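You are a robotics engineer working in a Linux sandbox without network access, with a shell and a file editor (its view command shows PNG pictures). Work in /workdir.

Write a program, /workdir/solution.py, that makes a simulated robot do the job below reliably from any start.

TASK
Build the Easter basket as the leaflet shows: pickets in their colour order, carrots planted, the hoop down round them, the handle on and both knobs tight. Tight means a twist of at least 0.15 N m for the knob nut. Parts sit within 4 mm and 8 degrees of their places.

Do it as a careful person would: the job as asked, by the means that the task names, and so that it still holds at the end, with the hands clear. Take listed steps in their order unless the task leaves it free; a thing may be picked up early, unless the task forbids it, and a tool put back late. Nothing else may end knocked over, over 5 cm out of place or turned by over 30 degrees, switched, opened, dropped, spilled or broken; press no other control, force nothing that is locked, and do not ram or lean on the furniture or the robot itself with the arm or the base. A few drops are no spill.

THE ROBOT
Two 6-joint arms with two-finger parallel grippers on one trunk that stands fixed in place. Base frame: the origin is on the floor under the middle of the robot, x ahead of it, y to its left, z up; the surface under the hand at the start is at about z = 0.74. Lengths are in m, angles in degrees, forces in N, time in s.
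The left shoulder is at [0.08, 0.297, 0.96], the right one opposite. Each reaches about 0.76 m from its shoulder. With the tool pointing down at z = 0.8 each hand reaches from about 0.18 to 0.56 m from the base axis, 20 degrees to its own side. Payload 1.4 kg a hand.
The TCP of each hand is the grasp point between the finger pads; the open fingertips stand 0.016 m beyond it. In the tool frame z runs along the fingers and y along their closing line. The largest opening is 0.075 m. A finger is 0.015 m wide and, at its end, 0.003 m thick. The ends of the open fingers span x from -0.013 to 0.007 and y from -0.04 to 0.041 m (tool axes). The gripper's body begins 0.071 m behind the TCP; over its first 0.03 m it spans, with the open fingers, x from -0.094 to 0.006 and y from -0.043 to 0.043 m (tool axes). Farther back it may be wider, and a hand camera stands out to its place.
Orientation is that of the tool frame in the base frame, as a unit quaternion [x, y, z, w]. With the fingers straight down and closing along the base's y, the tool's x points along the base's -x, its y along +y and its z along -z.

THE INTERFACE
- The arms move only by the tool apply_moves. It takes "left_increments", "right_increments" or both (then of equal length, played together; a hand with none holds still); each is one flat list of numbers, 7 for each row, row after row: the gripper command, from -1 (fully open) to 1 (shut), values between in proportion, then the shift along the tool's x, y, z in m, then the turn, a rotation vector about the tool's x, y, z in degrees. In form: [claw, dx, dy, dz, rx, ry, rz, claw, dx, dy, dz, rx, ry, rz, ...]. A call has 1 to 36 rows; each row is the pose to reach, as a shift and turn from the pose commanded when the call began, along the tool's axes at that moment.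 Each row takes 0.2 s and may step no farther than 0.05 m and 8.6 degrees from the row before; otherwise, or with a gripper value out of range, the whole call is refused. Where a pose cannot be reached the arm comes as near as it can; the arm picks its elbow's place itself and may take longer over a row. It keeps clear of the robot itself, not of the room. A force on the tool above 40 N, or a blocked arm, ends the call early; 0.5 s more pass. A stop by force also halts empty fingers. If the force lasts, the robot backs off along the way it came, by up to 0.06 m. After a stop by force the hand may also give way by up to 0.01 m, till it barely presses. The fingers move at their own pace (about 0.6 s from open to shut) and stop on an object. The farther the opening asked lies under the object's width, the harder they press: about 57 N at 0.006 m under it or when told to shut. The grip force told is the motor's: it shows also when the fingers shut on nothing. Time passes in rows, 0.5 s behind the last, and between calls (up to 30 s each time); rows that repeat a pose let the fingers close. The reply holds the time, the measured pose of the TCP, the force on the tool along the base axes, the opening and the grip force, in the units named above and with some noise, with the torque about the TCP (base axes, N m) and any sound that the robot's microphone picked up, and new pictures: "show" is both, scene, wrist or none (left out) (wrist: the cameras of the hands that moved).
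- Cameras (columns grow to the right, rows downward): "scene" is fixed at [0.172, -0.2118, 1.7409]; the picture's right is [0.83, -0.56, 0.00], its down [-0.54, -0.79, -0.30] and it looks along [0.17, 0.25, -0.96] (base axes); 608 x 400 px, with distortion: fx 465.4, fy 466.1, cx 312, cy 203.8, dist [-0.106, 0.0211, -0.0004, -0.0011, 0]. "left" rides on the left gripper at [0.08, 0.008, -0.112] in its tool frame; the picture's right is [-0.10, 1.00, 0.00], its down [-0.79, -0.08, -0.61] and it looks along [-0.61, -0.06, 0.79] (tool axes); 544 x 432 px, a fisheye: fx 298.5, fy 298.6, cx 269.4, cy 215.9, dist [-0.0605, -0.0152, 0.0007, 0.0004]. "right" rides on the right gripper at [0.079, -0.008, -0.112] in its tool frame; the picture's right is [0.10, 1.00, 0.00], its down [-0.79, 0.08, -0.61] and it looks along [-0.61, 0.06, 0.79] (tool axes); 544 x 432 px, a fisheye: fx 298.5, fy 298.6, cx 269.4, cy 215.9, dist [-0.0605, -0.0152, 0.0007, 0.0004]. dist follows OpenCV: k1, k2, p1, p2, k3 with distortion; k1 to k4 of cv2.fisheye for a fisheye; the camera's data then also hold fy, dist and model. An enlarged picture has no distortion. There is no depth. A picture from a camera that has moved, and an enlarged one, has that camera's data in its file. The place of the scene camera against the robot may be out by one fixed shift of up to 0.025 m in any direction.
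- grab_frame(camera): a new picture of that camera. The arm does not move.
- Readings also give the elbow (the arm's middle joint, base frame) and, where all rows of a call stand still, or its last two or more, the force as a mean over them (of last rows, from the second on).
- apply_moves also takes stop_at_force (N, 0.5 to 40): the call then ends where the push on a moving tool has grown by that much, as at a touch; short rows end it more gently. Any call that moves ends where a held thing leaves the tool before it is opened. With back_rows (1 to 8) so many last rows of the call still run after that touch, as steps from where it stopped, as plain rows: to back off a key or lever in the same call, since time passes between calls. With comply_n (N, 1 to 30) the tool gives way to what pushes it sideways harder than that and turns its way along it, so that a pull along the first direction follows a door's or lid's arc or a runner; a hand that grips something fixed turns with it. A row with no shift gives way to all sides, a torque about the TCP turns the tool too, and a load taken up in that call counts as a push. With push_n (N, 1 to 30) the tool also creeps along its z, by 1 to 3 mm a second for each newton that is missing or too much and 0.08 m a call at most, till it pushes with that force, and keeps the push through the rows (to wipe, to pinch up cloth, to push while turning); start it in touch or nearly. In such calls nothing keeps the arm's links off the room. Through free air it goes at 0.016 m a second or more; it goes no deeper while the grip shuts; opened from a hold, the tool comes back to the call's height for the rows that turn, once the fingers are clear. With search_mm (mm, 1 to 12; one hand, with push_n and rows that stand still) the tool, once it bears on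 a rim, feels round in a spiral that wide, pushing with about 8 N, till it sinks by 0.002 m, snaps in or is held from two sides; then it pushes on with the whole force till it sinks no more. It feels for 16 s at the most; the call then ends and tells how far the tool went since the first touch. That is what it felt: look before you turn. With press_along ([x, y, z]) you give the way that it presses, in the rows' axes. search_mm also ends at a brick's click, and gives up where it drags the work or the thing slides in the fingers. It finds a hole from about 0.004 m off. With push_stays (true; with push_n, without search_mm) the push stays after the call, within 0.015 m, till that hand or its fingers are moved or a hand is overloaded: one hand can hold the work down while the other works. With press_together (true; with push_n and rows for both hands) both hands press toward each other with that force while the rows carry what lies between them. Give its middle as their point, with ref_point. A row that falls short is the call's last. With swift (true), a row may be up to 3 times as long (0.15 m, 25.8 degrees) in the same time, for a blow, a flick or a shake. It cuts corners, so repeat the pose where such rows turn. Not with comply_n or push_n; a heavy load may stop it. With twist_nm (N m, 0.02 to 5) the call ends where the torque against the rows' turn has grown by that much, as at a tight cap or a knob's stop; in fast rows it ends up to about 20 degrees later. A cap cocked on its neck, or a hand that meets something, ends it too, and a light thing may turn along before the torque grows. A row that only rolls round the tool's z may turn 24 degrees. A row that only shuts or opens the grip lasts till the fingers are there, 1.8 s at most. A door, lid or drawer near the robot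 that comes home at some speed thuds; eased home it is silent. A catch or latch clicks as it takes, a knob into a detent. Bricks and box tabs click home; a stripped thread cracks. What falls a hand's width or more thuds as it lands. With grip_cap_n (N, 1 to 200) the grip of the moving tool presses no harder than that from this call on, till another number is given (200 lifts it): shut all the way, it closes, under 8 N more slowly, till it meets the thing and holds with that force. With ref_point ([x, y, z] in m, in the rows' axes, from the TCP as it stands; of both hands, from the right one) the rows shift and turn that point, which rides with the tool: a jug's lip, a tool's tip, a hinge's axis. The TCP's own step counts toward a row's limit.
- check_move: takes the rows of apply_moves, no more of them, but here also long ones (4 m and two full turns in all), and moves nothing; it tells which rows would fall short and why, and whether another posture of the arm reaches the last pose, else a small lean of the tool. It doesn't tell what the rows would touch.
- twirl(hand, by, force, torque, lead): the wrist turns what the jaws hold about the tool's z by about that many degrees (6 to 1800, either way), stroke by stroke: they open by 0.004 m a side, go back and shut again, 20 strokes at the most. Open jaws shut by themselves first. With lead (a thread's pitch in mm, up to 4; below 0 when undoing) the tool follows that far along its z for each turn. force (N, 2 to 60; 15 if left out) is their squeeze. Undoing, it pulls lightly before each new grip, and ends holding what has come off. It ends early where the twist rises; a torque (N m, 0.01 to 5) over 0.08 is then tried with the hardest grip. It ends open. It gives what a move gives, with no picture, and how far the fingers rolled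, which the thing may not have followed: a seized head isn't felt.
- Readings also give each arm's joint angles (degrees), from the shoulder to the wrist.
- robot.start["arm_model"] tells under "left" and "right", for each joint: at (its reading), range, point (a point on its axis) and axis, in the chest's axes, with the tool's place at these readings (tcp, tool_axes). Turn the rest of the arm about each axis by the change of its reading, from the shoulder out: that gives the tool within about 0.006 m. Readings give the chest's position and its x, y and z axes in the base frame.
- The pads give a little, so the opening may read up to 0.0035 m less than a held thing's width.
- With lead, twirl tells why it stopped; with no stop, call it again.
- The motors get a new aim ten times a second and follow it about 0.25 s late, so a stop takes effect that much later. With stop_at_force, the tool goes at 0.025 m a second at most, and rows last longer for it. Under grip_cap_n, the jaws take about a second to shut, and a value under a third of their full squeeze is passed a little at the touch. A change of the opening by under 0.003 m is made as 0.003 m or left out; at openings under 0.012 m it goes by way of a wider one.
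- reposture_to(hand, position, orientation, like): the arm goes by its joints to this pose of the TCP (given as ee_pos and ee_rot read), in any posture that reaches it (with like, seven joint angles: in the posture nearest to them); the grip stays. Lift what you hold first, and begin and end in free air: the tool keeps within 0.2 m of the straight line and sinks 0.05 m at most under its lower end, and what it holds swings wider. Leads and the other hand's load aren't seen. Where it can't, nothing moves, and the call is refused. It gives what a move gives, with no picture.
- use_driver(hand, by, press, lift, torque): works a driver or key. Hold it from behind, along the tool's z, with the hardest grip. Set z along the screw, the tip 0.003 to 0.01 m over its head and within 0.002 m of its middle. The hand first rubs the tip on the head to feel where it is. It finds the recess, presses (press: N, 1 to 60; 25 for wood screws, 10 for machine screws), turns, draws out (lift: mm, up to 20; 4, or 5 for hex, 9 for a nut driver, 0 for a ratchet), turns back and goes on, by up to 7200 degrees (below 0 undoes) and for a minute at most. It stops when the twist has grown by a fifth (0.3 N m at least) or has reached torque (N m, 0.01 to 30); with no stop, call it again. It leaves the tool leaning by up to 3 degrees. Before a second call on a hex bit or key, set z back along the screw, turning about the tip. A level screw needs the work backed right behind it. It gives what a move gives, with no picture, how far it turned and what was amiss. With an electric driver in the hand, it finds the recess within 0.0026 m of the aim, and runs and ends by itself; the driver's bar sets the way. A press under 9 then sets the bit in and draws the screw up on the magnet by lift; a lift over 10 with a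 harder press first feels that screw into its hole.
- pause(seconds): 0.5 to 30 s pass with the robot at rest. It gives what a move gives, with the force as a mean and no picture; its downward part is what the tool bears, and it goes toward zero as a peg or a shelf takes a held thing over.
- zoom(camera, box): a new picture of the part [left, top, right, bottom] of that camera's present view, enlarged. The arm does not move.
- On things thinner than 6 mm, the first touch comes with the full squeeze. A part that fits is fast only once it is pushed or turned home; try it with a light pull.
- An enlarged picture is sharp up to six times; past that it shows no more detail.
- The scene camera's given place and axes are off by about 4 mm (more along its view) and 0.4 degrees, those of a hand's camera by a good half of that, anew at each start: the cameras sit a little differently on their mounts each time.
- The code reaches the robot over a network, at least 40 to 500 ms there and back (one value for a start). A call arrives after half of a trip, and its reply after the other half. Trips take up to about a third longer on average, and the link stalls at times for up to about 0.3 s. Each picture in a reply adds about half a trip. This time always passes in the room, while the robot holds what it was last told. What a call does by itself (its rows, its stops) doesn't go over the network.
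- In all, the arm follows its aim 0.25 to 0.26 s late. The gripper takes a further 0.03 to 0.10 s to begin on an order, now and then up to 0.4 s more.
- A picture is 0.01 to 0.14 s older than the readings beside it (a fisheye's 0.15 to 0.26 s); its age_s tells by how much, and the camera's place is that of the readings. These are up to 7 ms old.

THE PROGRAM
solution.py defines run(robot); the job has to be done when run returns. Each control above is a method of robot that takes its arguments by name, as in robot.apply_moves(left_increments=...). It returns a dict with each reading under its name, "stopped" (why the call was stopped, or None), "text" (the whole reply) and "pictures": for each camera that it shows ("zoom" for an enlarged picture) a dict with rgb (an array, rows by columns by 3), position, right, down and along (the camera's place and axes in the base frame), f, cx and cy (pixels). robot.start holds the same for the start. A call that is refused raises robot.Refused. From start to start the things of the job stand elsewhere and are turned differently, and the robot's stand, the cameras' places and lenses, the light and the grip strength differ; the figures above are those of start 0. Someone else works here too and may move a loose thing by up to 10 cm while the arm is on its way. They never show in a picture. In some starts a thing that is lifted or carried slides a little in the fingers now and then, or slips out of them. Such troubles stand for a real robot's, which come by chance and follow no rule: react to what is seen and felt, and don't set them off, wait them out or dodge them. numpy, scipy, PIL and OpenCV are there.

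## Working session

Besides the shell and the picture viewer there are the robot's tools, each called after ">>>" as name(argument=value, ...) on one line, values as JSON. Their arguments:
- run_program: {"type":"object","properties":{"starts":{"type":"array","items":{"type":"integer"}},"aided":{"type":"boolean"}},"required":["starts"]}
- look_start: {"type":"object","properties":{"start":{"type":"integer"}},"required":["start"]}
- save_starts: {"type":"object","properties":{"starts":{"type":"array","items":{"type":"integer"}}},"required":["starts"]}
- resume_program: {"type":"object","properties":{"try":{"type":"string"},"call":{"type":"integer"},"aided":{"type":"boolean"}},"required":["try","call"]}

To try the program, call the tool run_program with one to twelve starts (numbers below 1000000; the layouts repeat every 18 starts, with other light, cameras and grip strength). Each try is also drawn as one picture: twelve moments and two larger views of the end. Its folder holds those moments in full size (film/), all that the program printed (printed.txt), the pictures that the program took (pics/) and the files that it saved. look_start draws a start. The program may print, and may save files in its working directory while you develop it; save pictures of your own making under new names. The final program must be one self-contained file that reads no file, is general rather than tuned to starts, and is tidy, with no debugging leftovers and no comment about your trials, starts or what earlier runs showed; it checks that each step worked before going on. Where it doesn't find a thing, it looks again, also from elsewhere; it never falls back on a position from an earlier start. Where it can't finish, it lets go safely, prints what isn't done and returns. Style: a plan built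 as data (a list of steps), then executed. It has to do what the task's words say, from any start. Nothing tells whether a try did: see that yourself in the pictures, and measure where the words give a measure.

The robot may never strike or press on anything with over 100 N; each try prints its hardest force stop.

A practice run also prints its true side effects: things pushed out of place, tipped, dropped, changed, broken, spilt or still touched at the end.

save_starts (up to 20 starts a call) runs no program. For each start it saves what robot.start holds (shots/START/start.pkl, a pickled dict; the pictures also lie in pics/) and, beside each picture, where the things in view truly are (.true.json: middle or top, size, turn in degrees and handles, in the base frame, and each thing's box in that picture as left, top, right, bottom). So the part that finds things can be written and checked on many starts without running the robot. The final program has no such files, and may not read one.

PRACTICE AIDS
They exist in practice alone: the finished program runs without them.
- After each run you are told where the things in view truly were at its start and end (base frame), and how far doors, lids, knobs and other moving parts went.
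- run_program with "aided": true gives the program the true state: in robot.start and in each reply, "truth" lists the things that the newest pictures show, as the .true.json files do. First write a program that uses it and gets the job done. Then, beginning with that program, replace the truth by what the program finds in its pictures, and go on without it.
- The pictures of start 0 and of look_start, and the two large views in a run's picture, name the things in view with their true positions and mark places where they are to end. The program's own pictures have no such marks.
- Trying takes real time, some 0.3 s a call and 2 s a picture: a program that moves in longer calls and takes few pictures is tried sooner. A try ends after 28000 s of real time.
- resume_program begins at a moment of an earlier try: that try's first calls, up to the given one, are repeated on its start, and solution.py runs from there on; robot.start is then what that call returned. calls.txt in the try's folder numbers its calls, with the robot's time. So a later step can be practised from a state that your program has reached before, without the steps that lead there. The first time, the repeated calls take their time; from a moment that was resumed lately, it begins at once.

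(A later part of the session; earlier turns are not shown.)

```bash
cd /workdir && cat src/g_cell.py src/h_plan.py
```

```text
# ---------------------------------------------------------------- looking

SMALL = 0.12


class Cell:
    """The robot, its cameras and the things before it."""

    def __init__(self, robot):
        self.robot, self.belief, self.things, self.kinds = robot, Belief(), [], kinds()
        self.hands = {name: Hand(self, name, robot.start) for name in HANDS}
        self.lenses = {name: Lens(picture) for name, picture in robot.start["pictures"].items()}
        self.balance = {name: table_tone(picture) for name, picture in robot.start["pictures"].items()}
        self.mounts = {name: inverse(told_pose(robot.start, name)) @ self.lenses[name].told for name in HANDS}
        self.cameras = {name: Node(self.belief, self.mounts[name], doubt(2.2, 0.25), self.hands[name]) for name in HANDS}
        self.cameras["scene"] = Node(self.belief, self.lenses["scene"].told, doubt(15, 0.5))
        self.trunk, self.backdrop = self.add("trunk"), self.add("backdrop")
        self.trunk.found, self.ground = True, np.zeros((0, 2))

    def add(self, kind):
        self.things.append(Thing(self.belief, self.kinds[kind]))
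        return self.things[-1]

    def call(self, method, **arguments):
        try:
            reply = getattr(self.robot, method)(**arguments)
        except self.robot.Refused as refusal:
            raise Trouble(f"{method} was refused: {refusal}") from None
        for name, hand in self.hands.items():
            if name + "_force" in reply:
                hand.read(reply)
        return reply

    def riders(self, node):
        return [thing for thing in self.things if thing.rides_on(node)]

    def scenery(self, without):
        """Surface points of all things, less one and what rides on it."""
        return np.vstack([carry(t.pose(), t.shape.skin) for t in self.things
                          if t.found and t is not without and not t.rides_on(without)])

    def cloud(self, hand):
        """Surface points of all that stands in this hand's way."""
        return np.vstack([self.scenery(hand)] + [other.skin() for other in self.hands.values() if other is not hand])

    def note_ground(self, *things):
        """Where a part of the kit has stood is free table; the leaflet stands behind all of that."""
        self.ground = np.vstack([self.ground] + [t.corners()[:, :2] for t in things])
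        self.backdrop.at, self.backdrop.found = shift(self.ground[:, 0].max() + 18 * MM, 0, TABLE), True

    def view(self, camera, points=None):
        """A new picture, enlarged on these points of the room if any are given."""
        if points is None:
            picture = self.call("grab_frame", camera=camera)["pictures"][camera]
        else:
            lens = self.lenses[camera]
            pixels = lens.project(carry(inverse(self.cameras[camera].pose()), points))
            half = np.clip(np.ptp(pixels, axis=0).max() / 2 + 10, 46, 150)
            middle = np.clip((pixels.min(0) + pixels.max(0)) / 2, half, lens.size - half)
            picture = self.call("zoom", camera=camera, box=[int(v) for v in (*middle - half, *middle + half)])["pictures"]["zoom"]
        view = View(camera, picture, self.balance[camera])
        if camera in self.hands:
            self.hands[camera].moved_to(joints_for(camera, view.told @ inverse(self.mounts[camera])))
        return view

    def screens(self, camera, node):
        """The things that may hide a node from a camera at that pose."""
        return [(t.shape, inverse(node.pose() if t.rides_on(node) else camera) @ t.pose(), t.rides_on(node))
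                for t in self.things if (t.found or t.rides_on(node)) and t not in (node, self.backdrop)]

    def fit(self, view, node, shape, spread):
        camera = self.cameras[view.camera].pose()
        hands = [(hand_shape(round(h.width)), inverse(camera) @ h.pose(), False) for h in self.hands.values() if h is not node]
        return track(view, shape, inverse(camera) @ node.pose(), spread + doubt(0.15, 0.1), self.screens(camera, node) + hands)

    def accept(self, view, node, fit):
        """Learn from a fit, though hardly the slant of a standing carrot or the distance of a small thing in the fingers."""
        floor = doubt(0.08, 0.06)
        if node.name == "carrot" and node.seat:
            floor = floor + doubt_at(at_mm(z=-75), 0.3, (8, 8, 0))
        if node.parent is self.hands.get(view.camera, self) and node.shape.size < SMALL:
            sight = unit(inverse(fit.place)[:3, 3])
            vague = np.array([np.r_[sight * 15 * MM, 0, 0, 0], np.r_[0, 0, 0, np.cross(sight, (0, 0, 10 * DEG))]])
            floor = floor + vague.T @ vague
        soften = np.linalg.inv(np.eye(6) + fit.information @ floor)
        self.belief.learn(self.cameras[view.camera], node, fit.place, soften @ fit.information, soften @ fit.pull)

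    def measure(self, view, thing):
        """Learn a thing's pose from a view. False if it is not about where it is believed, None if it is out of sight."""
        expected, spread = self.belief.expect(self.cameras[view.camera], thing)
        fit = self.fit(view, thing, thing.shape, spread)
        if fit.count < (15 if fit.seen > 0.1 else 40) or np.trace(spread[:3, :3]) > (thing.shape.size / 2) ** 2:
            return None
        if fit.share < 0.85:
            wider = self.fit(view, thing, thing.shape, spread + thing.unrest())
            fit = wider if wider.share > fit.share + 0.06 and wider.count > 0.6 * fit.count else fit
        if fit.fair < 0.7:
            votes = [self.measure(view, rider) for rider in self.riders(thing) if rider.found]
            return None if votes.count(True) > votes.count(False) + 1 else False
        if fit.share < 0.45:
            return None
        if fit.surprise(expected, spread + doubt(0.15, 0.1), thing.unrest()) > 14:
            thing.loosen(thing.unrest())
        self.accept(view, thing, fit)
        return True

    def measure_fingers(self, view):
        hand = self.hands[view.camera]
        fit = self.fit(view, hand, hand_shape(round(hand.width)), self.belief.expect(self.cameras[view.camera], hand)[1])
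        if fit.share > 0.7:
            self.accept(view, hand, fit)

    def overlaps(self, thing):
        """Whether the thing is believed to be where another one is."""
        body = Body([(thing.shape, np.eye(4))])
        others = [carry(t.pose(), t.shape.skin) for t in self.things
                  if t.found and t not in (thing, self.backdrop, self.trunk, thing.parent) and not t.rides_on(thing)]
        twins = [t for t in self.things if t.found and t is not thing and t.kind is thing.kind]
        return (any(np.linalg.norm(t.middle() - thing.middle()) < 12 * MM for t in twins)
                or bool(others) and body.clearance(thing.pose(), np.vstack(others), floor=0) < -6 * MM)

    def spot(self, view, thing, allowed, rests, seats=()):
        """Look for a thing all over a view: on the table, and in these seats or part of the way into them."""
        def suppose(seat, at):
            if seat:
                thing.put(seat.host, at, doubt((0.5, 0.5, 3 if at[2, 3] > seat.at[2, 3] else 0.5), (3, 3, 1)))
            else:
                thing.put(None, at, doubt_at(pose(at[:3, :3]), (60, 60, 0.2), (0.05, 0.05, 30)))
            thing.seat = seat
            return self.belief.expect(camera, thing)

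        camera, best, before = self.cameras[view.camera], (0.74, None), thing.pose()
        guesses = [(None, max(at @ thing.kind.variants, key=lambda turned: (turned * before)[:3, :3].sum()))
                   for at in likely_poses(view, camera.pose(), thing.kind, rests, allowed)]
        guesses += [(seat, seat.at @ at_mm(z=z)) for seat in seats if seat.host.found for z in np.arange(0, max(seat.levels), 6)]
        for seat, at in guesses:
            expected, spread = suppose(seat, at)
            fit = self.fit(view, thing, thing.shape, spread if seat else doubt_at(pose(at[:3, :3]), (4, 4, 6), (1.5, 1.5, 4)))
            merit = fit.share * min(1, 0.5 + fit.seen) + 0.04 * bool(seat) - 0.02 * bool(seat and at[2, 3] > seat.at[2, 3])
            if (fit.count >= 25 and merit > best[0] and not self.overlaps(thing)
                    and fit.surprise(expected, spread, doubt(100, 30)) < 30):
                best = merit, fit, seat, at
        thing.put(None, before, np.zeros((6, 6)))
        if best[1]:
            suppose(*best[2:])
            self.accept(view, thing, best[1])
            thing.found = True
        return thing.found


# ---------------------------------------------------------------- choosing hands, grasps and stops on the way

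Miss = collections.namedtuple("Miss", "x y height lean turn")


class Seat:
    """A pose in a host (None: the room) to which a thing is lowered.

    `levels` are the heights above it (mm) at which the thing passes an edge, `release` the one at which it is let go,
    `marks` the points of the thing that must meet their holes or posts, `watched` whether the other hand looks on,
    and `spin` the degrees by which the thing is then turned clockwise.
    """

    def __init__(self, host, at, levels=(), release=0.0, marks=((0, 0, 0),), watched=False, spin=0, kind=None):
        self.host, self.at, self.levels, self.release = host, at, levels, release
        self.marks, self.watched, self.spin, self.kind = np.array(marks, float), watched, spin, kind
        self.hover, self.leeway = max(levels, default=0) + 16, 3.3 if host and not release else 6.5
        self.failures = 0

    def pose(self):
        return self.host.pose() @ self.at if self.host else self.at

    def miss(self, thing):
        """How far the thing is off, in mm and degrees."""
        off = inverse(self.pose()) @ thing.pose()
        turned = wrapped(yaw_of(off), 360 / len(thing.kind.variants)) * (not thing.kind.round)
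        return Miss(*off[:3, 3] / MM, lean_of(off), turned)

    def has(self, thing):
        miss = self.miss(thing)
        return thing.seat is self and np.linalg.norm(miss[:3]) < 3.5 and np.hypot(miss.lean, miss.turn) < 7.5

    def next_aim(self, blocked):
        """The offset (x, y, turn) at which the thing will likeliest go in, given those at which it did not."""
        def near(a, b):
            d = (a[:, None] - b)[..., None]
            x, y, _ = self.marks.T * DEG
            return np.hypot(d[..., 0, :] - d[..., 2, :] * y, d[..., 1, :] + d[..., 2, :] * x).max(-1) < 0.6

        if not blocked:
            return np.zeros(3)
        offsets = np.random.default_rng(0).normal(size=(900, 3)) * (1, 1, 0.4 * (len(self.marks) > 1))
        offsets *= 0.6 + 0.04 * len(blocked)
        return offsets[np.argmax(near(offsets, offsets) @ 0.25 ** near(offsets, np.array(blocked)).sum(1))]


HAND_CORNERS = np.array([(x, y * s, z, 1000) for s in (-1, 1) for x, y, z in (
    (6, 16, 16), (-3, 16, 16), (-21, 18, -4), (-96, 43, -47), (6, 43, -60), (104, 24, -114), (-82, 27, -205))]).T * MM


def reach_costs(hand, seats, grasps, variants, margin=2.5):
    """How ill each grasp suits the arm at each seat, in each of the thing's equal turns; infinite if not at all."""
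    poses = np.array([at_mm(z=seat.release) @ seat.pose() for seat in seats])
    tools = poses[:, None, None] @ (variants @ np.array([g.at for g in grasps])[:, None])
    above = np.array([at_mm(z=seat.hover - seat.release) for seat in seats])[:, None, None] @ tools
    behind = tools @ np.array([at_mm(z=-g.approach) for g in grasps])[:, None]
    slack = np.min([hand.slack(t) for t in (tools, above, behind)], 0)
    cost = np.array([g.cost for g in grasps])[:, None] + (2.5, 6) @ np.exp(-np.maximum(slack, 0)[..., None, :] / ((6,), (2.5,)))
    cost = np.where((slack > margin) & ((tools[..., 2, :] @ HAND_CORNERS).min(-1) > TABLE - 0.5 * MM), cost, np.inf)
    for k, seat in enumerate(seats):
        if seat.spin:
            cost[k] = np.max([np.roll(cost[k], n, -1) for n in range(seat.spin * len(variants) // 360 + 1)], 0)
    return cost


def narrowness(room_of, cloud, place, seat, grasp, variant):
    """How ill the nearness of the cloud suits a hand that comes to a thing at a place, turns it there and goes."""
    tool = place @ variant @ grasp.at
    room = room_of(open_hand(round(grasp.width)), tool, cloud, 10 * MM, floor=-1)
    for near in (tool, tool @ at_mm(z=-grasp.approach / 2), tool @ at_mm(z=-grasp.approach),
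                 *(at_mm(z=h) @ tool for h in np.arange(seat.hover - seat.release, 0, -20)),
                 *(place @ about("z", -a) @ variant @ grasp.at for a in range(seat.spin, 0, -15))):
        room = min(room, room_of(open_hand(round(grasp.open)), near, cloud, 10 * MM, floor=-1))
        if room < 1.5 * MM:
            return np.inf
    return 5 * (1 - room / (10 * MM)) ** 2


def crowding(cell, hand, thing, seat, grasp, variant, cloud):
    """How ill a grasp suits the surroundings of a seat: how near it comes to them, and how much they hide."""
    place = at_mm(z=seat.release) @ seat.pose()
    riders = [carry(place @ inverse(thing.pose()) @ t.pose(), t.shape.skin) for t in cell.riders(thing)]
    cost = narrowness(hand.room, np.vstack([cloud, *riders]), place, seat, grasp, variant)
    if cost == np.inf:
        return cost
    camera = at_mm(z=8) @ place @ variant @ grasp.at @ cell.mounts[hand.name]
    screens = [screen for screen in cell.screens(camera, thing) if not screen[2]]
    outline = Outline(cell.lenses[hand.name], thing.shape, inverse(camera) @ at_mm(z=8) @ place, screens, 1)
    return cost + 6 * max(0.85 - outline.count / max(outline.whole, 1), 0)


@functools.lru_cache(maxsize=None)
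def open_hand(opening):
    return Body([(hand_shape(opening), np.eye(4))])


def plan_moves(cell, thing, goal, stops):
    """The cheapest way to get a thing to its goal: its cost, and (seat, hand, grasp, variant) for each take and put."""
    hands, grasps = list(cell.hands.values()), list(thing.kind.grasps)
    variants = thing.kind.variants[:1 if cell.riders(thing) else None]
    seats = [Seat(None, thing.pose(), [thing.depth()]), goal, *stops]
    costs = np.stack([reach_costs(hand, seats, grasps, variants) for hand in hands], 1)
    if thing.parent in hands:
        grasps.append(copy.copy(thing.parent.grasp))
        grasps[-1].at, grasps[-1].cost = inverse(thing.at), 0.0
        held = [reach_costs(hand, seats, grasps[-1:], variants, 0 if hand is thing.parent else np.inf) for hand in hands]
        costs = np.concatenate([costs, np.stack(held, 1)], 2)
        costs[0] = np.inf
        costs[0, hands.index(thing.parent), -1, 0] = 0
        costs[1, :, -1] += 5 * thing.parent.failures
    costs[1] += np.array([3.0 * g.rough for g in grasps])[:, None]
    costs[2:] += np.array([2.0 * bool(seat.kind) + 5 * seat.failures for seat in stops]).reshape(-1, 1, 1, 1)
    checked, cloud = costs == 0, cell.scenery(thing)
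    for distrust in np.linspace(0.2, 20, 2500):
        hoped = costs + distrust * ~checked
        best = hoped.min(-1).reshape(len(seats), -1)
        to_go = np.where(np.arange(len(seats)) == 1, 0, np.inf)
        for _ in range(4):
            holding = (best + to_go[:, None]).min(0)
            to_go[2:] = (best[2:] + holding).min(1) + 7
        total, here, moves = (best[0] + holding).min(), 0, []
        if not np.isfinite(total):
            break
        while here != 1 and len(moves) < 10:
            way = (best[here] + holding).argmin()
            there = (best[:, way] + to_go).argmin()
            moves += [(s, *divmod(way, len(grasps))) for s in (here, there)]
            here = there
        moves = [(*move, hoped[move].argmin()) for move in moves]
        if all(checked[move] for move in moves):
            return total, [(seats[s], hands[h], grasps[g], variants[v]) for s, h, g, v in moves]
        for s, h, g, v in {move for move in moves if not checked[move]}:
            costs[s, h, g, v] += crowding(cell, hands[h], thing, seats[s], grasps[g], variants[v], cloud)
            checked[s, h, g, v] = True
    return np.inf, []


def plan_touch(cell, thing, grasps, spin=0):
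    """The best way to work on a thing that stays in its seat: the cost, the hand, the grasp and the variant."""
    hands, variants, cloud = list(cell.hands.values()), thing.kind.variants, cell.scenery(thing)
    seat, best = Seat(thing.seat.host, thing.seat.at, spin=spin), (np.inf, None, None, None)
    costs = np.array([reach_costs(hand, [seat], grasps, variants)[0] for hand in hands])
    for h, g, v in zip(*np.unravel_index(np.argsort(costs, None)[:80], costs.shape)):
        if costs[h, g, v] < best[0]:
            cost = costs[h, g, v] + crowding(cell, hands[h], thing, seat, grasps[g], variants[v], cloud)
            best = min(best, (cost, hands[h], grasps[g], variants[v]), key=lambda way: way[0])
    return best


def table_room(cell, without=(), taken=()):
    """For each cell of AREA, how far it is from the things, from outlines that are taken, and from unknown table."""
    def filled(points):
        image = np.zeros(AREA.shape[:2], np.uint8)
        return cv2.fillConvexPoly(image, cv2.convexHull(np.stack(cell_of(points)[::-1], -1).astype(np.int32)), 1)

    free = cv2.dilate(filled(cell.ground), np.ones((9, 9), np.uint8))
    standing = [t for t in cell.things if t.found and t.kind.paint not in ("trunk", "leaflet") and t.parent is None]
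    for points in [t.corners() for t in standing if t not in without] + list(taken):
        free[filled(points) > 0] = 0
    return cv2.distanceTransform(free, cv2.DIST_L2, 5) * GRID


def resting_places(room, kind, rest, stride, turns):
    """Poses all over the table in which a thing could rest, and the room that each leaves round it."""
    footprint = np.unique(np.rint(carry(rest, kind.shape.skin)[:, :2] / (2 * GRID)), axis=0) * 2 * GRID
    spots = AREA[::stride, ::stride][room[::stride, ::stride] > 0]
    poses = [lying(x, y, yaw) @ rest for yaw in turns for x, y in spots]
    left = [room[cell_of(spots[:, None] + footprint @ about("z", yaw)[:2, :2].T)].min(1) for yaw in turns]
    return np.array(poses), np.concatenate(left)
```

```bash
cd /workdir && cat src/i_job.py src/j_hands.py
```

```text
# ---------------------------------------------------------------- the work

class Lost(Trouble):
    """A thing is not where it was believed to be."""

    def __init__(self, thing):
        super().__init__(f"the {thing.name} is not where it was")
        thing.found = False


SEATED = doubt((0.4, 0.4, 0.4), (1.5, 1.5, 1.0))
LOOKOUTS = ((0.30, 0.23, 0, -5), (0.30, 0.04, -15, -5), (0.42, 0.12, -10, 12))
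SPARE_LOOKOUTS = ((0.36, 0.30, -60, 10), (0.34, -0.02, 30, 10), (0.45, 0.2, -90, 20), (0.27, 0.12, -70, 0))
KIT_AREA = (abs(AREA - (0.42, -0.04)) < (0.29, 0.42)).all(-1)


class Finder:
    """Finds the things of the kit, at first and whenever one has got away."""

    def __init__(self, robot):
        self.cell = cell = Cell(robot)
        self.hands = list(cell.hands.values())
        self.loose = [cell.add(kind) for kind in ("base", "picket rack", "carrot rack", "hoop", "handle", "knob nut", "knob nut")]
        self.base, self.picket_rack, self.carrot_rack = self.loose[:3]
        self.pickets = [cell.add(colour + " picket") for colour in COLOURS * 2]
        self.carrots = [cell.add("carrot") for _ in RACK_HOLES]
        self.rack_slots = [Seat(self.picket_rack, at, [12.7]) for at in RACK_SLOTS]
        self.rack_holes = [Seat(self.carrot_rack, at, [12.7]) for at in RACK_HOLES]
        self.goals = []
        for thing, seat in zip(self.pickets + self.carrots, self.rack_slots + self.rack_holes):
            self.settle(thing, seat)

    @staticmethod
    def settle(thing, seat, offset=np.eye(4)):
        thing.put(seat.host, seat.at @ offset, SEATED)
        thing.seat = seat

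    def rise(self, hand):
        """Straight up, till the hand and what it holds are above the whole kit."""
        low = carry(hand.pose(), hand.body().corners)[:, 2].min()
        for height in np.diff(np.linspace(0, max(TABLE + 0.2 - low, 0), 3)):
            if height > 5 * MM:
                hand.glide(hand.raised(hand.pose(), height), 12 * MM)

    def scene_views(self, middles, size):
        for hand in self.hands:
            self.rise(hand)
            hand.park()
        for middle in middles:
            yield self.cell.view("scene", np.r_[middle[:2], TABLE] + ring(size / 2, 0))

    def lookout_views(self, lookouts, hands):
        for hand in hands:
            for x, y, yaw, tilt in lookouts:
                tool = shift(x, y * hand.side, 0.97) @ grasp_frame(yaw * hand.side, tilt)
                try:
                    hand.travel(hand.raised(tool, 0.07 * bool(hand.held())), None if hand.held() else 75)
                except Trouble:
                    continue
                yield self.wide_view(hand)
            hand.park()

    def wide_view(self, hand):
        view = self.cell.view(hand.name)
        if not hand.held():
            self.cell.measure_fingers(view)
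        return view

    def colours_in(self, view):
        """How much of each colour a view shows at the top of each picket in the rack."""
        back = inverse(self.cell.cameras[view.camera].pose())
        tops = np.array([carry(back @ seat.pose(), block((-6, 0, 6), (0,), (68, 74, 80)) * MM) for seat in self.rack_slots])
        return np.array([(sampled(view.painted(c), view.project(tops)) * view.shows(tops)).mean(1) for c in COLOURS * 2])

    def survey(self):
        """Find everything, and let both arms learn their errors from it."""
        cell, colours = self.cell, np.zeros((8, 8))
        views = itertools.chain(self.scene_views([(0.42, y) for y in (0.15, -0.03, -0.21)], 0.5),
                                self.lookout_views(LOOKOUTS, self.hands[::-1]), [None],
                                self.lookout_views(SPARE_LOOKOUTS, self.hands))
        for view in views:
            order = linear_sum_assignment(-colours)[1]
            if view is None and all(t.found for t in self.loose) and colours[range(8), order].min() > 0.7:
                break
            for thing in sorted(self.loose, key=lambda t: not t.found) if view else ():
                if thing.found:
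                    cell.measure(view, thing)
                elif cell.spot(view, thing, KIT_AREA, thing.kind.rests[:1]):
                    for rider in cell.things:
                        rider.found |= rider.rides_on(thing)
            if view and self.picket_rack.found:
                colours += self.colours_in(view)
        for hand in self.hands:
            hand.park()
        missing = [t.name for t in self.loose if not t.found]
        if missing:
            raise Trouble("not found: " + ", ".join(missing))
        for picket, slot in zip(self.pickets, order):
            self.settle(picket, self.rack_slots[slot])
        cell.note_ground(*self.loose)

    def free_seats(self, thing):
        """The empty slots or holes that the thing would go into."""
        family = next((group for group in (self.pickets, self.carrots) if thing in group), [thing])
        seats = self.rack_slots if thing in self.pickets else self.rack_holes if thing in self.carrots else []
        seats = seats + [goal for goal in self.goals if goal.kind in [t.kind for t in family]]
        return [seat for seat in seats if self.occupant(seat) in (None, thing)]

    def occupant(self, seat):
        return next((thing for thing in self.cell.things if thing.seat is seat), None)

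    def near_views(self, point):
        for hand in self.hands:
            if np.linalg.norm((hand.pose()[:3, 3] - point)[:2]) < 0.25:
                self.rise(hand)
                yield self.wide_view(hand)

    def locate(self, thing):
        """Find a thing again that is not where it was."""
        cell, last = self.cell, thing.middle()
        thing.put(None, thing.pose(), np.zeros((6, 6)))
        allowed = np.linalg.norm(AREA - last[:2], axis=-1) < 0.3
        hands = sorted(self.hands, key=lambda hand: -hand.side * last[1])
        for view in itertools.chain(self.near_views(last), self.scene_views([last], 0.36),
                                    self.lookout_views(LOOKOUTS + SPARE_LOOKOUTS, hands)):
            self.measure_all(view)
            if cell.spot(view, thing, allowed, thing.kind.rests, self.free_seats(thing)):
                if thing in self.loose and not thing.seat:
                    cell.note_ground(thing)
                return
        raise Trouble(f"the {thing.name} is nowhere to be seen")

    def measure_all(self, view, first=()):
        """Measure these things and then all that stand on the table; returns what came of the first."""
        seen = [self.cell.measure(view, thing) for thing in first]
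        for thing in self.loose:
            if thing.found and thing.parent is None and thing not in first:
                self.cell.measure(view, thing)
        return seen

    def call_witness(self, worker, marks, keep_out=np.zeros((0, 3))):
        """Bring the idle hand to where its camera sees the marks from another side; None if there is no such place."""
        hand = next(other for other in self.hands if other is not worker)
        if hand.held():
            return None
        middle, cloud, options = marks.mean(0), np.vstack([self.cell.cloud(hand), keep_out]), []
        things = cKDTree(self.cell.cloud(worker))
        first = unit((middle - self.cell.cameras[worker.name].pose()[:3, 3]) * (1, 1, 0))
        for yaw, dip, distance in itertools.product(range(0, 360, 15), (15, 25, 35, 45), (0.25, 0.3, 0.35, 0.42)):
            sight = (about("z", yaw) @ about("y", dip))[:3, 0]
            eye, frame = middle - distance * sight, grasp_frame(yaw, 68 - dip)
            tool = shift(*eye) @ frame @ shift(*-self.cell.mounts[hand.name][:3, 3])
            options.append((abs(sight @ first) + dip / 80 + 2 * distance, eye, tool))
        slack = hand.slack(np.array([tool for _, _, tool in options]))
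        for _, eye, tool in sorted(itertools.compress(options, slack > 4), key=lambda option: option[0]):
            rays = np.linspace(marks + (eye - marks) * 0.12, middle + (eye - middle) * 0.5, 30).reshape(-1, 3)
            if (hand.room(open_hand(75), tool, cloud, 50 * MM) > 45 * MM and things.query(rays)[0].min() > 12 * MM
                    and worker.room(open_hand(round(worker.width)), worker.pose(), rays) > 5 * MM):
                with contextlib.suppress(Trouble):
                    hand.travel(tool, 75)
                    return hand
        return None

    def look(self, hand, *things, marks=None):
        """Measure things with a hand's camera, enlarged on the marks if there are any. Raises if one is gone."""
        things, seen = [thing for thing in things if thing], [None]
        if marks is not None:
            view = self.cell.view(hand.name, marks)
            seen = [self.cell.measure(view, thing) for thing in things]
        if marks is None or False in seen:
            seen = self.measure_all(self.wide_view(hand), things)
        if False in seen:
            raise Lost(things[seen.index(False)])
        return all(seen)


PRESS = 10.0
SWAY = doubt(0, (3, 0, 0))
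TIGHT_TWIST, JOINT_DRAG, TWIST_PER_DEGREE = 0.15, 0.1, 0.01
TIGHT_READING = 1.5 * TIGHT_TWIST + JOINT_DRAG


class Handler(Finder):
    """Takes things and puts them into their seats."""

    def approach(self, hand, thing, grasp, variant, upright=False):
        """Bring the open fingers round a thing, looking on the way; they lean as it does, or else as its seat does."""
        def tool(back):
            at = thing.pose() @ variant @ grasp.at
            if upright:
                at = pose((thing.seat.pose() @ variant @ grasp.at)[:3, :3], at[:3, 3])
            return at @ at_mm(z=-back)

        for other in self.hands:
            if other is not hand:
                other.park()
        hand.travel(tool(grasp.approach), grasp.open)
        self.look(hand, thing.parent, thing)
        if np.linalg.norm(gap(tool(0), hand.pose())[:2]) > 3 * MM:
            hand.glide(tool(grasp.approach), free=True)
            self.look(hand, thing.parent, thing)
        hand.glide(tool(18), 4 * MM, free=True)
        self.look_closely(hand, thing.parent, thing)
        hand.glide(tool(0), 4 * MM)

    def look_closely(self, hand, host, thing):
        self.look(hand, host, thing, marks=thing.corners() if thing.shape.size < SMALL else None)

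    def pinch(self, hand, thing, grasp, variant):
        self.look_closely(hand, thing.parent, thing)
        tool = thing.pose() @ variant @ grasp.at
        if np.linalg.norm(gap(tool, hand.pose())[:3] * (1, 1, 0.6)) > 1.2 * MM:
            hand.glide(tool, 2 * MM)
        hand.grip(grasp.shut)
        if not hand.holds(grasp):
            raise Trouble(f"the fingers missed the {thing.name}")

    def take(self, hand, thing, grasp, variant):
        try:
            self.approach(hand, thing, grasp, variant)
            self.pinch(hand, thing, grasp, variant)
        except Trouble:
            grasp.cost += 0.7 * thing.found
            self.withdraw(hand, grasp)
            raise
        self.hold(hand, thing, grasp, variant)

    def hold(self, hand, thing, grasp, variant):
        """The fingers have closed and centred the thing between them; lift it clear."""
        depth, host = thing.depth(), thing.parent
        off = gap(variant @ grasp.at, inverse(thing.pose()) @ hand.pose()) * (1, 0, 1, 0, 1, 0) * (not grasp.rough)
        at = inverse(nudged(grasp.at if thing.kind.round else variant @ grasp.at, off))
        thing.put(hand, at, doubt_at(at, (1, 0.2, 1), (4, 3, 2) if grasp.rough else (0.3, 1.5, 0.4)))
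        hand.grasp, hand.failures = grasp, 0
        if host:
            self.jostle(host)
        clear, extra = at_mm(z=depth + 14) @ hand.pose(), 0.0
        for _ in range(3):
            hand.glide(shift(z=extra) @ clear, 3 * MM)
            missing = clear[2, 3] - hand.pose()[2, 3]
            if missing < 7 * MM:
                break
            extra += missing
        self.look_closely(hand, host, thing)

    def feel_for(self, hand, thing):
        """A thing is still in the fingers, but not as it was: measure it there anew."""
        self.rise(hand)
        view, before = self.wide_view(hand), thing.at
        for wider in (4, 16):
            thing.put(hand, before, thing.unrest() * wider + doubt(1, 2))
            if self.cell.measure(view, thing):
                break
        else:
            thing.put(hand, before, thing.unrest())
        thing.found = True

    @staticmethod
    def jostle(thing, millimetres=0.7):
        """A touch may have shifted what the thing stands on."""
        while thing.parent:
            thing = thing.parent
        thing.loosen(doubt_at(pose(thing.at[:3, :3]), (millimetres, millimetres, 0), (0, 0, 0.6 * millimetres)))

    def let_go(self, hand, grasp):
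        """Open, and draw the fingers back the way they came."""
        hand.ease()
        hand.grip(grasp.open)
        hand.glide(hand.raised(hand.pose() @ at_mm(z=-grasp.approach), 0), 5 * MM)

    def withdraw(self, hand, grasp):
        """Let go, if the fingers are round anything at all."""
        if hand.room(hand.body(), hand.pose(), self.cell.cloud(hand)) < 12 * MM or hand.opening < grasp.open:
            self.let_go(hand, grasp)

    def lower(self, hand, thing, seat, variant):
        """Bring a held thing over its seat and down past every edge on the way."""
        def tool(height, aim=(0, 0, 0)):
            return at_mm(z=height) @ seat.pose() @ at_mm(*aim[:2]) @ about("z", aim[2]) @ variant @ inverse(thing.at)

        def marks(level):
            around = block((-25, 25), (-25, 25), (-12 - 70 * seat.watched, 25))
            return carry(at_mm(z=level) @ seat.pose(), (seat.marks[:, None] + around).reshape(-1, 3) * MM)

        def watch(level):
            for onlooker in filter(None, (witness, hand)):
                self.look(onlooker, seat.host, thing, marks=marks(level))

        def other_hand():
            skin = hand_shape(round(hand.width)).skin
            keep_out = [carry(tool(0) if not seat.spin else spun(tool(0), seat.pose()[:3, 3], a), skin) for a in range(0, seat.spin + 1, 30)]
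            return self.call_witness(hand, carry(at_mm(z=seat.levels[-1]) @ seat.pose(), seat.marks * MM), np.vstack(keep_out))

        hand.travel(tool(seat.hover))
        self.look(hand, seat.host, thing)
        witness = other_hand() if seat.watched else None
        for level in seat.levels:
            blocked, drift = [], np.zeros(3)
            while len(blocked) < 21:
                aim, anew = seat.next_aim(blocked), len(blocked) % 3 == 0 or len(blocked) == 1
                hand.glide(tool(level + (13 if anew else 8), aim - drift), 3 * MM)
                if len(blocked) == 3 and not seat.watched:
                    witness = other_hand()
                if anew:
                    watch(level)
                hand.glide(tool(level - 8, aim - drift), 4 * MM)
                self.jostle(seat.host)
                if seat.spin:
                    watch(level)
                miss = seat.miss(thing)
                if miss.height < max(level - 3.5, seat.release + 1.5):
                    break
                blocked.append(np.array([miss.x, miss.y, miss.turn]))
                drift += np.clip(blocked[-1] - aim, -1, 1) * (0.4, 0.4, 0.4 * (len(seat.marks) > 1))
                thing.loosen(thing.unrest() / 100)
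            else:
                hand.glide(tool(seat.hover), 3 * MM)
                raise Trouble(f"the {thing.name} does not go down")
        for push in (3, 4, 6):
            if not seat.spin:
                hand.glide(tool(seat.release - push * (seat.release == 0)), 2 * MM)
            if seat.miss(thing).height < seat.release + seat.leeway:
                return
            thing.loosen(thing.unrest() / 10)
            watch(seat.release)
        hand.glide(tool(seat.hover), 3 * MM)
        raise Trouble(f"the {thing.name} stops short of its seat")

    def place(self, hand, thing, seat, variant):
        self.lower(hand, thing, seat, variant)
        if seat.host:
            self.settle(thing, seat, variant)
        else:
            miss = seat.at @ variant @ inverse(thing.pose())
            at = spun(seat.at @ variant, seat.at[:3, 3], yaw_of(miss))
            at[:2, 3] = thing.pose()[:2, 3]
            thing.put(None, at, doubt_at(pose(at[:3, :3]), (5, 5, 0.2), (0.05, 0.05, 3)))
        self.let_go(hand, hand.grasp)
        self.look(hand, seat.host, thing)
        if seat.host and not seat.has(thing):
            raise Lost(thing)

    def screw_on(self, hand, nut, seat, variant):
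        """Set a nut on its stud and give it a first turn."""
        self.lower(hand, nut, seat, variant)
        self.settle(nut, seat, at_mm(z=seat.release))
        try:
            self.stroke(hand, nut, seat.spin)
        finally:
            self.let_go(hand, hand.grasp)

    def stroke(self, hand, nut, degrees):
        """Turn a gripped nut, pressing down so that the basket stays put. Returns the turn made and the twist felt."""
        start, done, twist = hand.pose(), 0.0, 0.0
        axis = carry(start, carry(inverse(start), nut.middle()) * (1, 0, 1))
        while done < degrees and twist < TIGHT_READING:
            free = (nut.seat.miss(nut).height - 1.5) / PITCH * 360
            step = min(degrees - done, max(free, np.clip((TIGHT_READING + 0.03 - twist) / TWIST_PER_DEGREE, 5, 24)))
            angles = np.r_[np.linspace(done, done + step, int(step / 7) + 2)[1:], [done + step] * 2]
            hand.sweep([spun(start, axis, a) for a in angles], press=PRESS)
            done, twist = done + step, hand.moment[2]
            nut.at = nut.at @ at_mm(z=-step / 360 * PITCH)
        nut.loosen(doubt((0, 0, 0.15), 0))
        self.jostle(nut, 2.5)
        return done, twist

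    def tighten(self, nut, seat):
        """Screw a nut down stroke by stroke, till it resists with the twist that is asked for."""
        ways = [(*plan_touch(self.cell, nut, nut.kind.grasps, spin), spin) for spin in (165, 135, 105, 75, 45)]
        _, hand, grasp, variant, spin = min(ways, key=lambda way: way[0] + 700 / way[-1])
        if not hand:
            raise Trouble("no way to turn the knob nut")
        try:
            self.approach(hand, nut, grasp, variant)
            for _ in range(int(9 * 360 / spin)):
                self.pinch(hand, nut, grasp, variant)
                done, twist = self.stroke(hand, nut, spin)
                if twist >= TIGHT_READING:
                    return
                hand.ease()
                hand.grip(grasp.open)
                self.look_closely(hand, seat.host, nut)
                hand.sweep([nut.pose() @ about("z", -a) @ variant @ grasp.at for a in np.r_[np.arange(done - 15, 0, -15), 0, 0]], swift=True)
            raise Trouble("the knob nut does not get tight")
        finally:
            self.withdraw(hand, grasp)

    def overhang(self, picket):
        """How far (mm) the tip of a planted picket may lie outward of upright."""
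        place, spread = self.cell.belief.expect(self.base, picket)
        tip = at_mm(z=PICKET_LENGTH)
        sideways = seen_from(tip)[1]
        return (abs((place @ tip)[1, 3]) + 2 * np.sqrt(sideways @ spread @ sideways)) / MM - ROW_Y

    def straighten(self, picket):
        """Push a planted picket upright with the outer one of the open fingers."""
        seat = picket.seat
        if picket.at[0, 0] < 0:
            picket.turn_round()
        _, hand, grasp, variant = plan_touch(self.cell, picket, [g for g in picket.kind.grasps if not g.rough])
        if hand:
            inward = at_mm(y=-np.sign(seat.at[1, 3]) * ((grasp.open - grasp.width) / 2 + 0.5))
            try:
                self.approach(hand, picket, grasp, variant, upright=True)
                hand.glide(seat.pose() @ inward @ variant @ grasp.at, 1.5 * MM)
            finally:
                self.withdraw(hand, grasp)
            self.settle(picket, seat)
            picket.loosen(SWAY)
            self.look_closely(hand, seat.host, picket)

    def stops(self, thing, goal):
        """Where the thing might be put down on its way, to be taken anew."""
        seats = [seat for seat in self.free_seats(thing) if seat is not goal and seat is not thing.seat]
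        room, rng = table_room(self.cell, [thing]), np.random.default_rng(0)
        for rest in thing.kind.rests[thing in self.pickets + self.carrots:]:
            poses, left = resting_places(room, thing.kind, rest, 5, range(0, 360, 30))
            seats += [Seat(None, at) for at in rng.permutation(poses[left > 18 * MM])[:60]]
        return seats

    def spare_place(self, thing):
        """Where a thing can be put aside: in its rack, or else nearby on the table."""
        seats = [seat for seat in self.stops(thing, None) if seat not in self.goals]
        for seat in sorted(seats, key=lambda seat: np.linalg.norm(seat.pose()[:3, 3] - thing.middle()) - bool(seat.host)):
            if plan_moves(self.cell, thing, seat, [])[1]:
                return seat
        raise Trouble(f"no room for the {thing.name}")

    def moves_for(self, thing, goal):
        cost, moves = plan_moves(self.cell, thing, goal, [])
        if cost < 12 + 2 * (thing.parent in self.hands) or moves and thing is self.base:
            return cost, moves
        return plan_moves(self.cell, thing, goal, self.stops(thing, goal))

    def bring(self, thing, goal, finish):
        """Take the thing and carry it to its goal, by way of stops if need be; `finish` puts it there."""
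        for _ in range(8):
            moves = self.moves_for(thing, goal)[1]
            if not moves:
                raise Trouble(f"no way to bring the {thing.name}")
            seat, hand, grasp, variant = moves[thing.parent in self.hands]
            if thing.parent is not hand:
                self.take(hand, thing, grasp, variant)
            elif seat is goal:
                hand.failures += 1
                return finish(hand, thing, seat, variant)
            else:
                seat.failures += 1
                self.place(hand, thing, seat, variant)
                seat.failures -= 1
        raise Trouble(f"the {thing.name} does not get to its place")
```

```bash
cd /workdir && cat src/k_build.py src/z_main.py src/d_arm.py
```

```text
# ---------------------------------------------------------------- the plan

Step = collections.namedtuple("Step", "title parts seat action finish prepare last_move", defaults=("place", None, None, False))
PATIENCE, BOTHER = 8, 1.5
SUNK, INTO_HOLE = PLATE - HOLE_DEPTH, {"levels": [HOLE_DEPTH]}
OVER_POSTS = {"marks": [(-POST_X, 0, 0), (POST_X, 0, 0)], "watched": True}
NUT_SEAT = POST_TOP + HANDLE_FOOT

PLAN = [
    Step("far row of pickets", [(f"{c} picket", (x, ROW_Y, SUNK)) for c, x in zip(COLOURS[::-1], SLOT_X)], INTO_HOLE),
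    Step("outer carrots", [("carrot", (x, 0, SUNK)) for x in HOLE_X[::2]], INTO_HOLE),
    Step("middle carrot", [("carrot", (HOLE_X[1], 0, SUNK))], INTO_HOLE),
    Step("near row of pickets", [(f"{c} picket", (x, -ROW_Y, SUNK)) for c, x in zip(COLOURS, SLOT_X)], INTO_HOLE),
    Step("hoop", [("hoop", (0, 0, SHOULDER))], {"levels": [STUD_TOP - SHOULDER, POST_TOP - SHOULDER], "release": 27.0, **OVER_POSTS},
         prepare="straighten_pickets"),
    Step("handle", [("handle", (0, 0, POST_TOP))], {"levels": [STUD_TOP - POST_TOP], **OVER_POSTS}, last_move=True),
    Step("knobs", [("knob nut", (x, 0, NUT_SEAT)) for x in (-POST_X, POST_X)],
         {"levels": [STUD_TOP - NUT_SEAT], "release": 6.0, "watched": True, "spin": 75}, "screw_on", "tighten"),
]


class Builder(Handler):
    """Works through the plan."""

    def __init__(self, robot, plan):
        super().__init__(robot)
        self.plan, self.fitted, self.tables, self.ready_for = plan, {}, {}, None
        self.seats = [[Seat(self.base, at_mm(*at), kind=self.cell.kinds[kind], **step.seat) for kind, at in step.parts]
                      for step in plan]
        self.goals = sum(self.seats, [])

    def spare(self, goal):
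        return [t for t in self.cell.things if t.kind is goal.kind and t not in self.fitted.values()]

    def handicaps(self, goal):
        """The better grasps for a goal, and how narrow each is there once the rest of that step is done."""
        if goal not in self.tables:
            k = next(k for k, goals in enumerate(self.seats) if goal in goals)
            others = [carry(other.at, other.kind.shape.skin) for other in sum(self.seats[:k + 1], []) if other is not goal]
            cloud, place = np.vstack([self.base.shape.skin, *others]), at_mm(z=goal.release) @ goal.at
            grasps = [g for g in goal.kind.grasps if g.cost < 1.6 and not g.rough][::2 if goal.spin else 1]
            variants = goal.kind.variants[::3 if goal.spin else 1]
            table = np.array([[narrowness(Body.clearance, cloud, place, goal, g, v) for v in variants] for g in grasps])
            table = table if goal.kind.round else np.minimum(table, 2)
            usable = np.isfinite(table).any(0)
            self.tables[goal] = grasps, variants[usable], table[:, usable]
        return self.tables[goal]

    def awkwardness(self, poses, goals):
        """How ill the base at each of these poses would suit the worst of these goals."""
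        worst = np.zeros(len(poses))
        for goal in goals:
            if goal not in self.fitted:
                grasps, variants, table = self.handicaps(goal)
                now = [Seat(None, t.pose()) for t in self.spare(goal)]
                then = [Seat(None, at @ goal.at, goal.levels, goal.release, spin=2 * goal.spin) for at in poses]
                costs = []
                for hand in self.hands:
                    taking = reach_costs(hand, now, grasps, goal.kind.variants).min((0, 2))
                    taking = np.minimum(taking, 5 if self.spare(goal)[0] in self.loose else 9) - [g.cost for g in grasps]
                    costs.append((taking + (reach_costs(hand, then, grasps, variants) + table).min(2)).min(1))
                worst = np.maximum(worst, np.min(costs, 0))
        return worst

    def rehearse(self, at, steps):
        """By how much the rest of these steps would be harder than easy, were the base at that pose."""
        trial = copy.deepcopy(self, {id(x): x for x in (self.cell.robot, self.tables, *self.cell.kinds.values())})
        trial.base.put(None, at, SEATED)
        excess = 0.0
        for k in steps:
            while trial.todo(k):
                cost, goal, thing = trial.next_part(trial.todo(k))
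                trial.settle(thing, goal)
                trial.fitted[goal], excess = thing, excess + np.clip(cost - 3, 0, 30)
        return excess

    def station(self, k):
        """The pose in which the base suits step k best, with an eye to the later steps and to the bother of moving it."""
        base, steps = self.base, range(k, len(self.plan) if self.plan[k].last_move else k + 1)

        def rough_costs(poses):
            costs = np.minimum(self.awkwardness(poses, sum(self.seats[k:steps.stop], [])), 20)
            order = np.argsort(costs)[:250]
            later = [np.minimum(self.awkwardness(poses[order], goals), 7) for goals in self.seats[steps.stop:]]
            return order, costs[order] + 0.6 * sum(later)

        stays = base.pose() @ base.kind.variants[:1 if self.cell.riders(base) else 2]
        options = [(cost + self.rehearse(stays[i], steps), stays[i]) for i, cost in zip(*rough_costs(stays)) if not base.parent]
        poses, room = resting_places(table_room(self.cell, [base]), base.kind, np.eye(4), 3, range(0, 360, 15))
        poses, room, tried = poses[room > 8 * MM], room[room > 8 * MM], []
        order, costs = rough_costs(poses) if len(poses) else ([], 0)
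        for cost, i in sorted(zip(costs + 4 * np.exp(-room[order] / (12 * MM)) + BOTHER, order)):
            best = min((option[0] for option in options), default=np.inf)
            if cost < best and len(tried) < 10 and all(abs(gap(at, poses[i]) * (1, 1, 0, 0, 0, 0.1)).max() > 0.02 for at in tried):
                cost += plan_moves(self.cell, base, Seat(None, poses[i]), [])[0]
                if cost < best:
                    tried.append(poses[i])
                    options.append((cost + self.rehearse(poses[i], steps), poses[i]))
        if not options:
            raise Trouble("no room for the base")
        return min(options, key=lambda option: option[0])[1]

    def set_up(self, k):
        """Put the base where it suits step k."""
        seat = Seat(None, self.station(k))
        if np.abs(seat.miss(self.base)).max() > 0.1:
            self.bring(self.base, seat, self.place)
        if self.base.pose()[:3, 0] @ seat.at[:3, 0] < 0:
            self.base.turn_round()
        self.ready_for = k

    def todo(self, k):
        return [goal for goal in self.seats[k] if goal not in self.fitted]

    def next_part(self, goals):
        """The cost, the goal and the part: what is begun first, else the farthest goal, so that no neighbour hides it."""
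        pairs = [(goal, thing) for goal in goals for thing in self.spare(goal)]
        pairs = ([(goal, thing) for goal, thing in pairs if thing.parent in self.hands and not self.occupant(goal)]
                 or [(goal, thing) for goal, thing in pairs if thing.seat is goal]
                 or [(goal, thing) for goal, thing in pairs if thing.seat in self.goals] or pairs)
        last = max((goal for goal, _ in pairs), key=lambda g: np.linalg.norm(g.pose()[:3, 3] - SHOULDER_AT["left"]))
        return min(((self.moves_for(thing, goal)[0], goal, thing) for goal, thing in pairs if goal is last), key=lambda part: part[0])

    def take_stock(self):
        """After trouble: notice what has left the fingers, and find whatever has got away."""
        for hand in self.hands:
            thing = hand.held()
            if thing and not hand.holds(hand.grasp):
                thing.found = False
                thing.put(None, thing.pose(), np.zeros((6, 6)))
                self.let_go(hand, hand.grasp)
            elif thing and not thing.found:
                self.feel_for(hand, thing)
        for thing in self.loose + self.pickets + self.carrots:
            if not thing.found:
                self.locate(thing)
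        self.fitted = {goal: thing for goal, thing in self.fitted.items() if goal.has(thing)}

    def clear_away(self, goals=()):
        """Put aside the parts that are in a hand or astray in the basket, unless these goals can use them."""
        held = [hand.held() for hand in self.hands if hand.held() not in (None, self.base)]
        strays = [t for t in self.cell.things if t.seat in self.goals and t not in self.fitted.values()]
        for thing in held + strays:
            if not any(goal.kind is thing.kind and self.occupant(goal) in (None, thing) for goal in goals):
                self.bring(thing, self.spare_place(thing), self.place)

    def straighten_pickets(self):
        """A picket that leans outward in its slot would catch the hoop."""
        for picket in self.pickets:
            picket.loosen(SWAY)
        self.inspect(thorough=True)
        for picket in self.pickets * 2:
            if self.overhang(picket) > 2.5:
                self.clear_away()
                self.straighten(picket)

    def advance(self, k):
        """Fit one more part of step k."""
        step = self.plan[k]
        self.clear_away(self.todo(k))
        if self.ready_for != k and not any(hand.held() not in (None, self.base) for hand in self.hands):
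            self.set_up(k)
        if step.prepare:
            getattr(self, step.prepare)()
        cost, goal, thing = self.next_part(self.todo(k))
        if cost == np.inf and thing.parent in self.hands:
            self.bring(thing, self.spare_place(thing), self.place)
            raise Trouble(f"the {thing.name} cannot be brought with the base as it stands")
        if not (step.finish and thing.seat is goal):
            self.bring(thing, goal, getattr(self, step.action))
        if step.finish:
            getattr(self, step.finish)(thing, goal)
        if not goal.has(thing):
            raise Trouble(f"the {thing.name} does not sit right")
        self.fitted[goal] = thing

    def inspect(self, thorough=False):
        """Look the basket over, and doubt each part that no view confirms."""
        verdicts = {thing: [] for thing in self.fitted.values()}
        for other in self.hands:
            hand = self.call_witness(other, carry(self.base.pose(), [(0, 0, 0.19)]))
            if hand:
                self.look(hand, self.base)
                view = self.cell.view(hand.name, self.base.corners())
                for thing, seen in verdicts.items():
                    seen.append(self.cell.measure(view, thing))
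            if all(True in seen for seen in verdicts.values()) and not thorough:
                break
        for goal, thing in self.fitted.items():
            if False in verdicts[thing] and True not in verdicts[thing] or not goal.has(thing):
                raise Lost(thing)

    def undone(self):
        return [k for k in range(len(self.plan)) if self.todo(k)]

    def work(self):
        """Do the steps in their order, each checked before the next, trying again after trouble."""
        troubles, checked, record = 0, 0, 0
        while troubles < PATIENCE and checked < len(self.plan):
            try:
                if not self.cell.backdrop.found:
                    self.survey()
                self.take_stock()
                k = min(self.undone(), default=len(self.plan))
                unchecked, checked = checked < k, min(checked, k)
                if unchecked:
                    self.inspect()
                    checked = k
                else:
                    self.advance(k)
                if len(self.fitted) > record:
                    troubles, record = 0, len(self.fitted)
            except Trouble as trouble:
                troubles, self.ready_for = troubles + 1, None
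                print(f"Trying again: {trouble}.")

    def stand_back(self):
        """Put down what is held, and take the hands away."""
        for hand in self.hands:
            thing = hand.held()
            with contextlib.suppress(Trouble):
                if thing:
                    self.bring(thing, self.spare_place(thing), self.place)
            with contextlib.suppress(Trouble):
                if hand.held():
                    hand.glide(shift(z=TABLE - thing.corners()[:, 2].min()) @ hand.pose(), stop_at_force=8)
            with contextlib.suppress(Trouble):
                if hand.held():
                    thing.put(None, thing.pose(), SEATED)
                    self.let_go(hand, hand.grasp)
                hand.park()


def run(robot):
    builder = Builder(robot, PLAN)
    try:
        builder.work()
    except Exception as error:
        print(f"Stopped by {error!r}.")
    builder.stand_back()
    undone = [PLAN[k].title for k in builder.undone()]
    print(f"Not done: {', '.join(undone)}." if undone else "The basket is built.")


# ---------------------------------------------------------------- the arms' geometry

SHOULDER_AT = {"left": np.array([0.06, 0.3, 0.96]), "right": np.array([0.06, -0.3, 0.96])}
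UPPER_ARM, FOREARM, FOREARM_BEND = 0.264, np.hypot(0.245, 0.06), np.arctan2(0.245, 0.06) / DEG
WRIST_LINK, HAND_LENGTH, CRANK = 0.074, 0.1663, 0.044
JOINT_LOW = np.array([-140, -88, -180, -88, -88, -118])
JOINT_HIGH = np.array([140, 118, 175, 88, 88, 118])


def links(hand, q):
    """The frames of the six joints and of the tool, at joint angles q (degrees)."""
    steps = (pose(None, SHOULDER_AT[hand]) @ about("z", q[0]), shift(0.02) @ about("y", q[1]),
             shift(z=UPPER_ARM) @ about("y", q[2] - 90), shift(0.245, 0, 0.06) @ about("y", q[3] - 90),
             shift(z=-WRIST_LINK) @ about("x", q[4]), about("z", q[5]), shift(-CRANK, 0, -HAND_LENGTH) @ DOWN)
    return list(itertools.accumulate(steps, np.matmul))


def tool_at(hand, q):
    return links(hand, q)[-1]


def levers(hand, q):
    """The torque that each joint bears for a force and a moment at the TCP."""
    *frames, tool = links(hand, q)
    axes = np.array([frame[:3, k] for frame, k in zip(frames, (2, 1, 1, 1, 0, 2))])
    return np.c_[np.cross(axes, tool[:3, 3] - np.array(frames)[:, :3, 3]), axes]


def joints_for(hand, tools):
    """Joint angles for one tool pose or a stack of them; too far a pose gives an overstretched elbow."""
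    x, y, z, p = (tools[..., :3, k] for k in range(4))
    wrist = p - HAND_LENGTH * z - CRANK * x - SHOULDER_AT[hand]
    swing = np.arctan2(wrist[..., 1], wrist[..., 0])
    out = np.stack([np.cos(swing), np.sin(swing), 0 * swing], -1)
    side = np.stack([-np.sin(swing), np.cos(swing), 0 * swing], -1)
    pitch = np.arctan2(-(z * out).sum(-1), -z[..., 2])
    r = np.hypot(wrist[..., 0], wrist[..., 1]) - 0.02 + WRIST_LINK * np.sin(pitch)
    h = wrist[..., 2] + WRIST_LINK * np.cos(pitch)
    cosine = (r * r + h * h - UPPER_ARM ** 2 - FOREARM ** 2) / (2 * UPPER_ARM * FOREARM)
    bend = np.arccos(np.clip(cosine, -1, 1))
    shoulder = np.arctan2(r, h) - np.arctan2(FOREARM * np.sin(bend), UPPER_ARM + FOREARM * np.cos(bend))
    elbow = bend + (90 - FOREARM_BEND) * DEG
    q = [swing, shoulder, elbow - np.maximum(cosine - 1, 0), pitch + np.pi - shoulder - elbow,
         np.arcsin(np.clip((z * side).sum(-1), -1, 1)), np.arctan2(-(x * side).sum(-1), (y * side).sum(-1))]
    return np.stack(q, -1) / DEG


def slack_of(q):
    """Degrees left to the nearest joint limit; toward the stretched elbow, 2 mm of reach count as a degree."""
    bend = (q[..., 2] - 90 + FOREARM_BEND) * DEG
    stretch = np.where(bend > 0, 1 - np.cos(bend), bend) * UPPER_ARM * FOREARM / (UPPER_ARM + FOREARM)
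    return np.minimum(np.minimum(q - JOINT_LOW, JOINT_HIGH - q).min(-1), stretch / (2 * MM) - 0.6)
```

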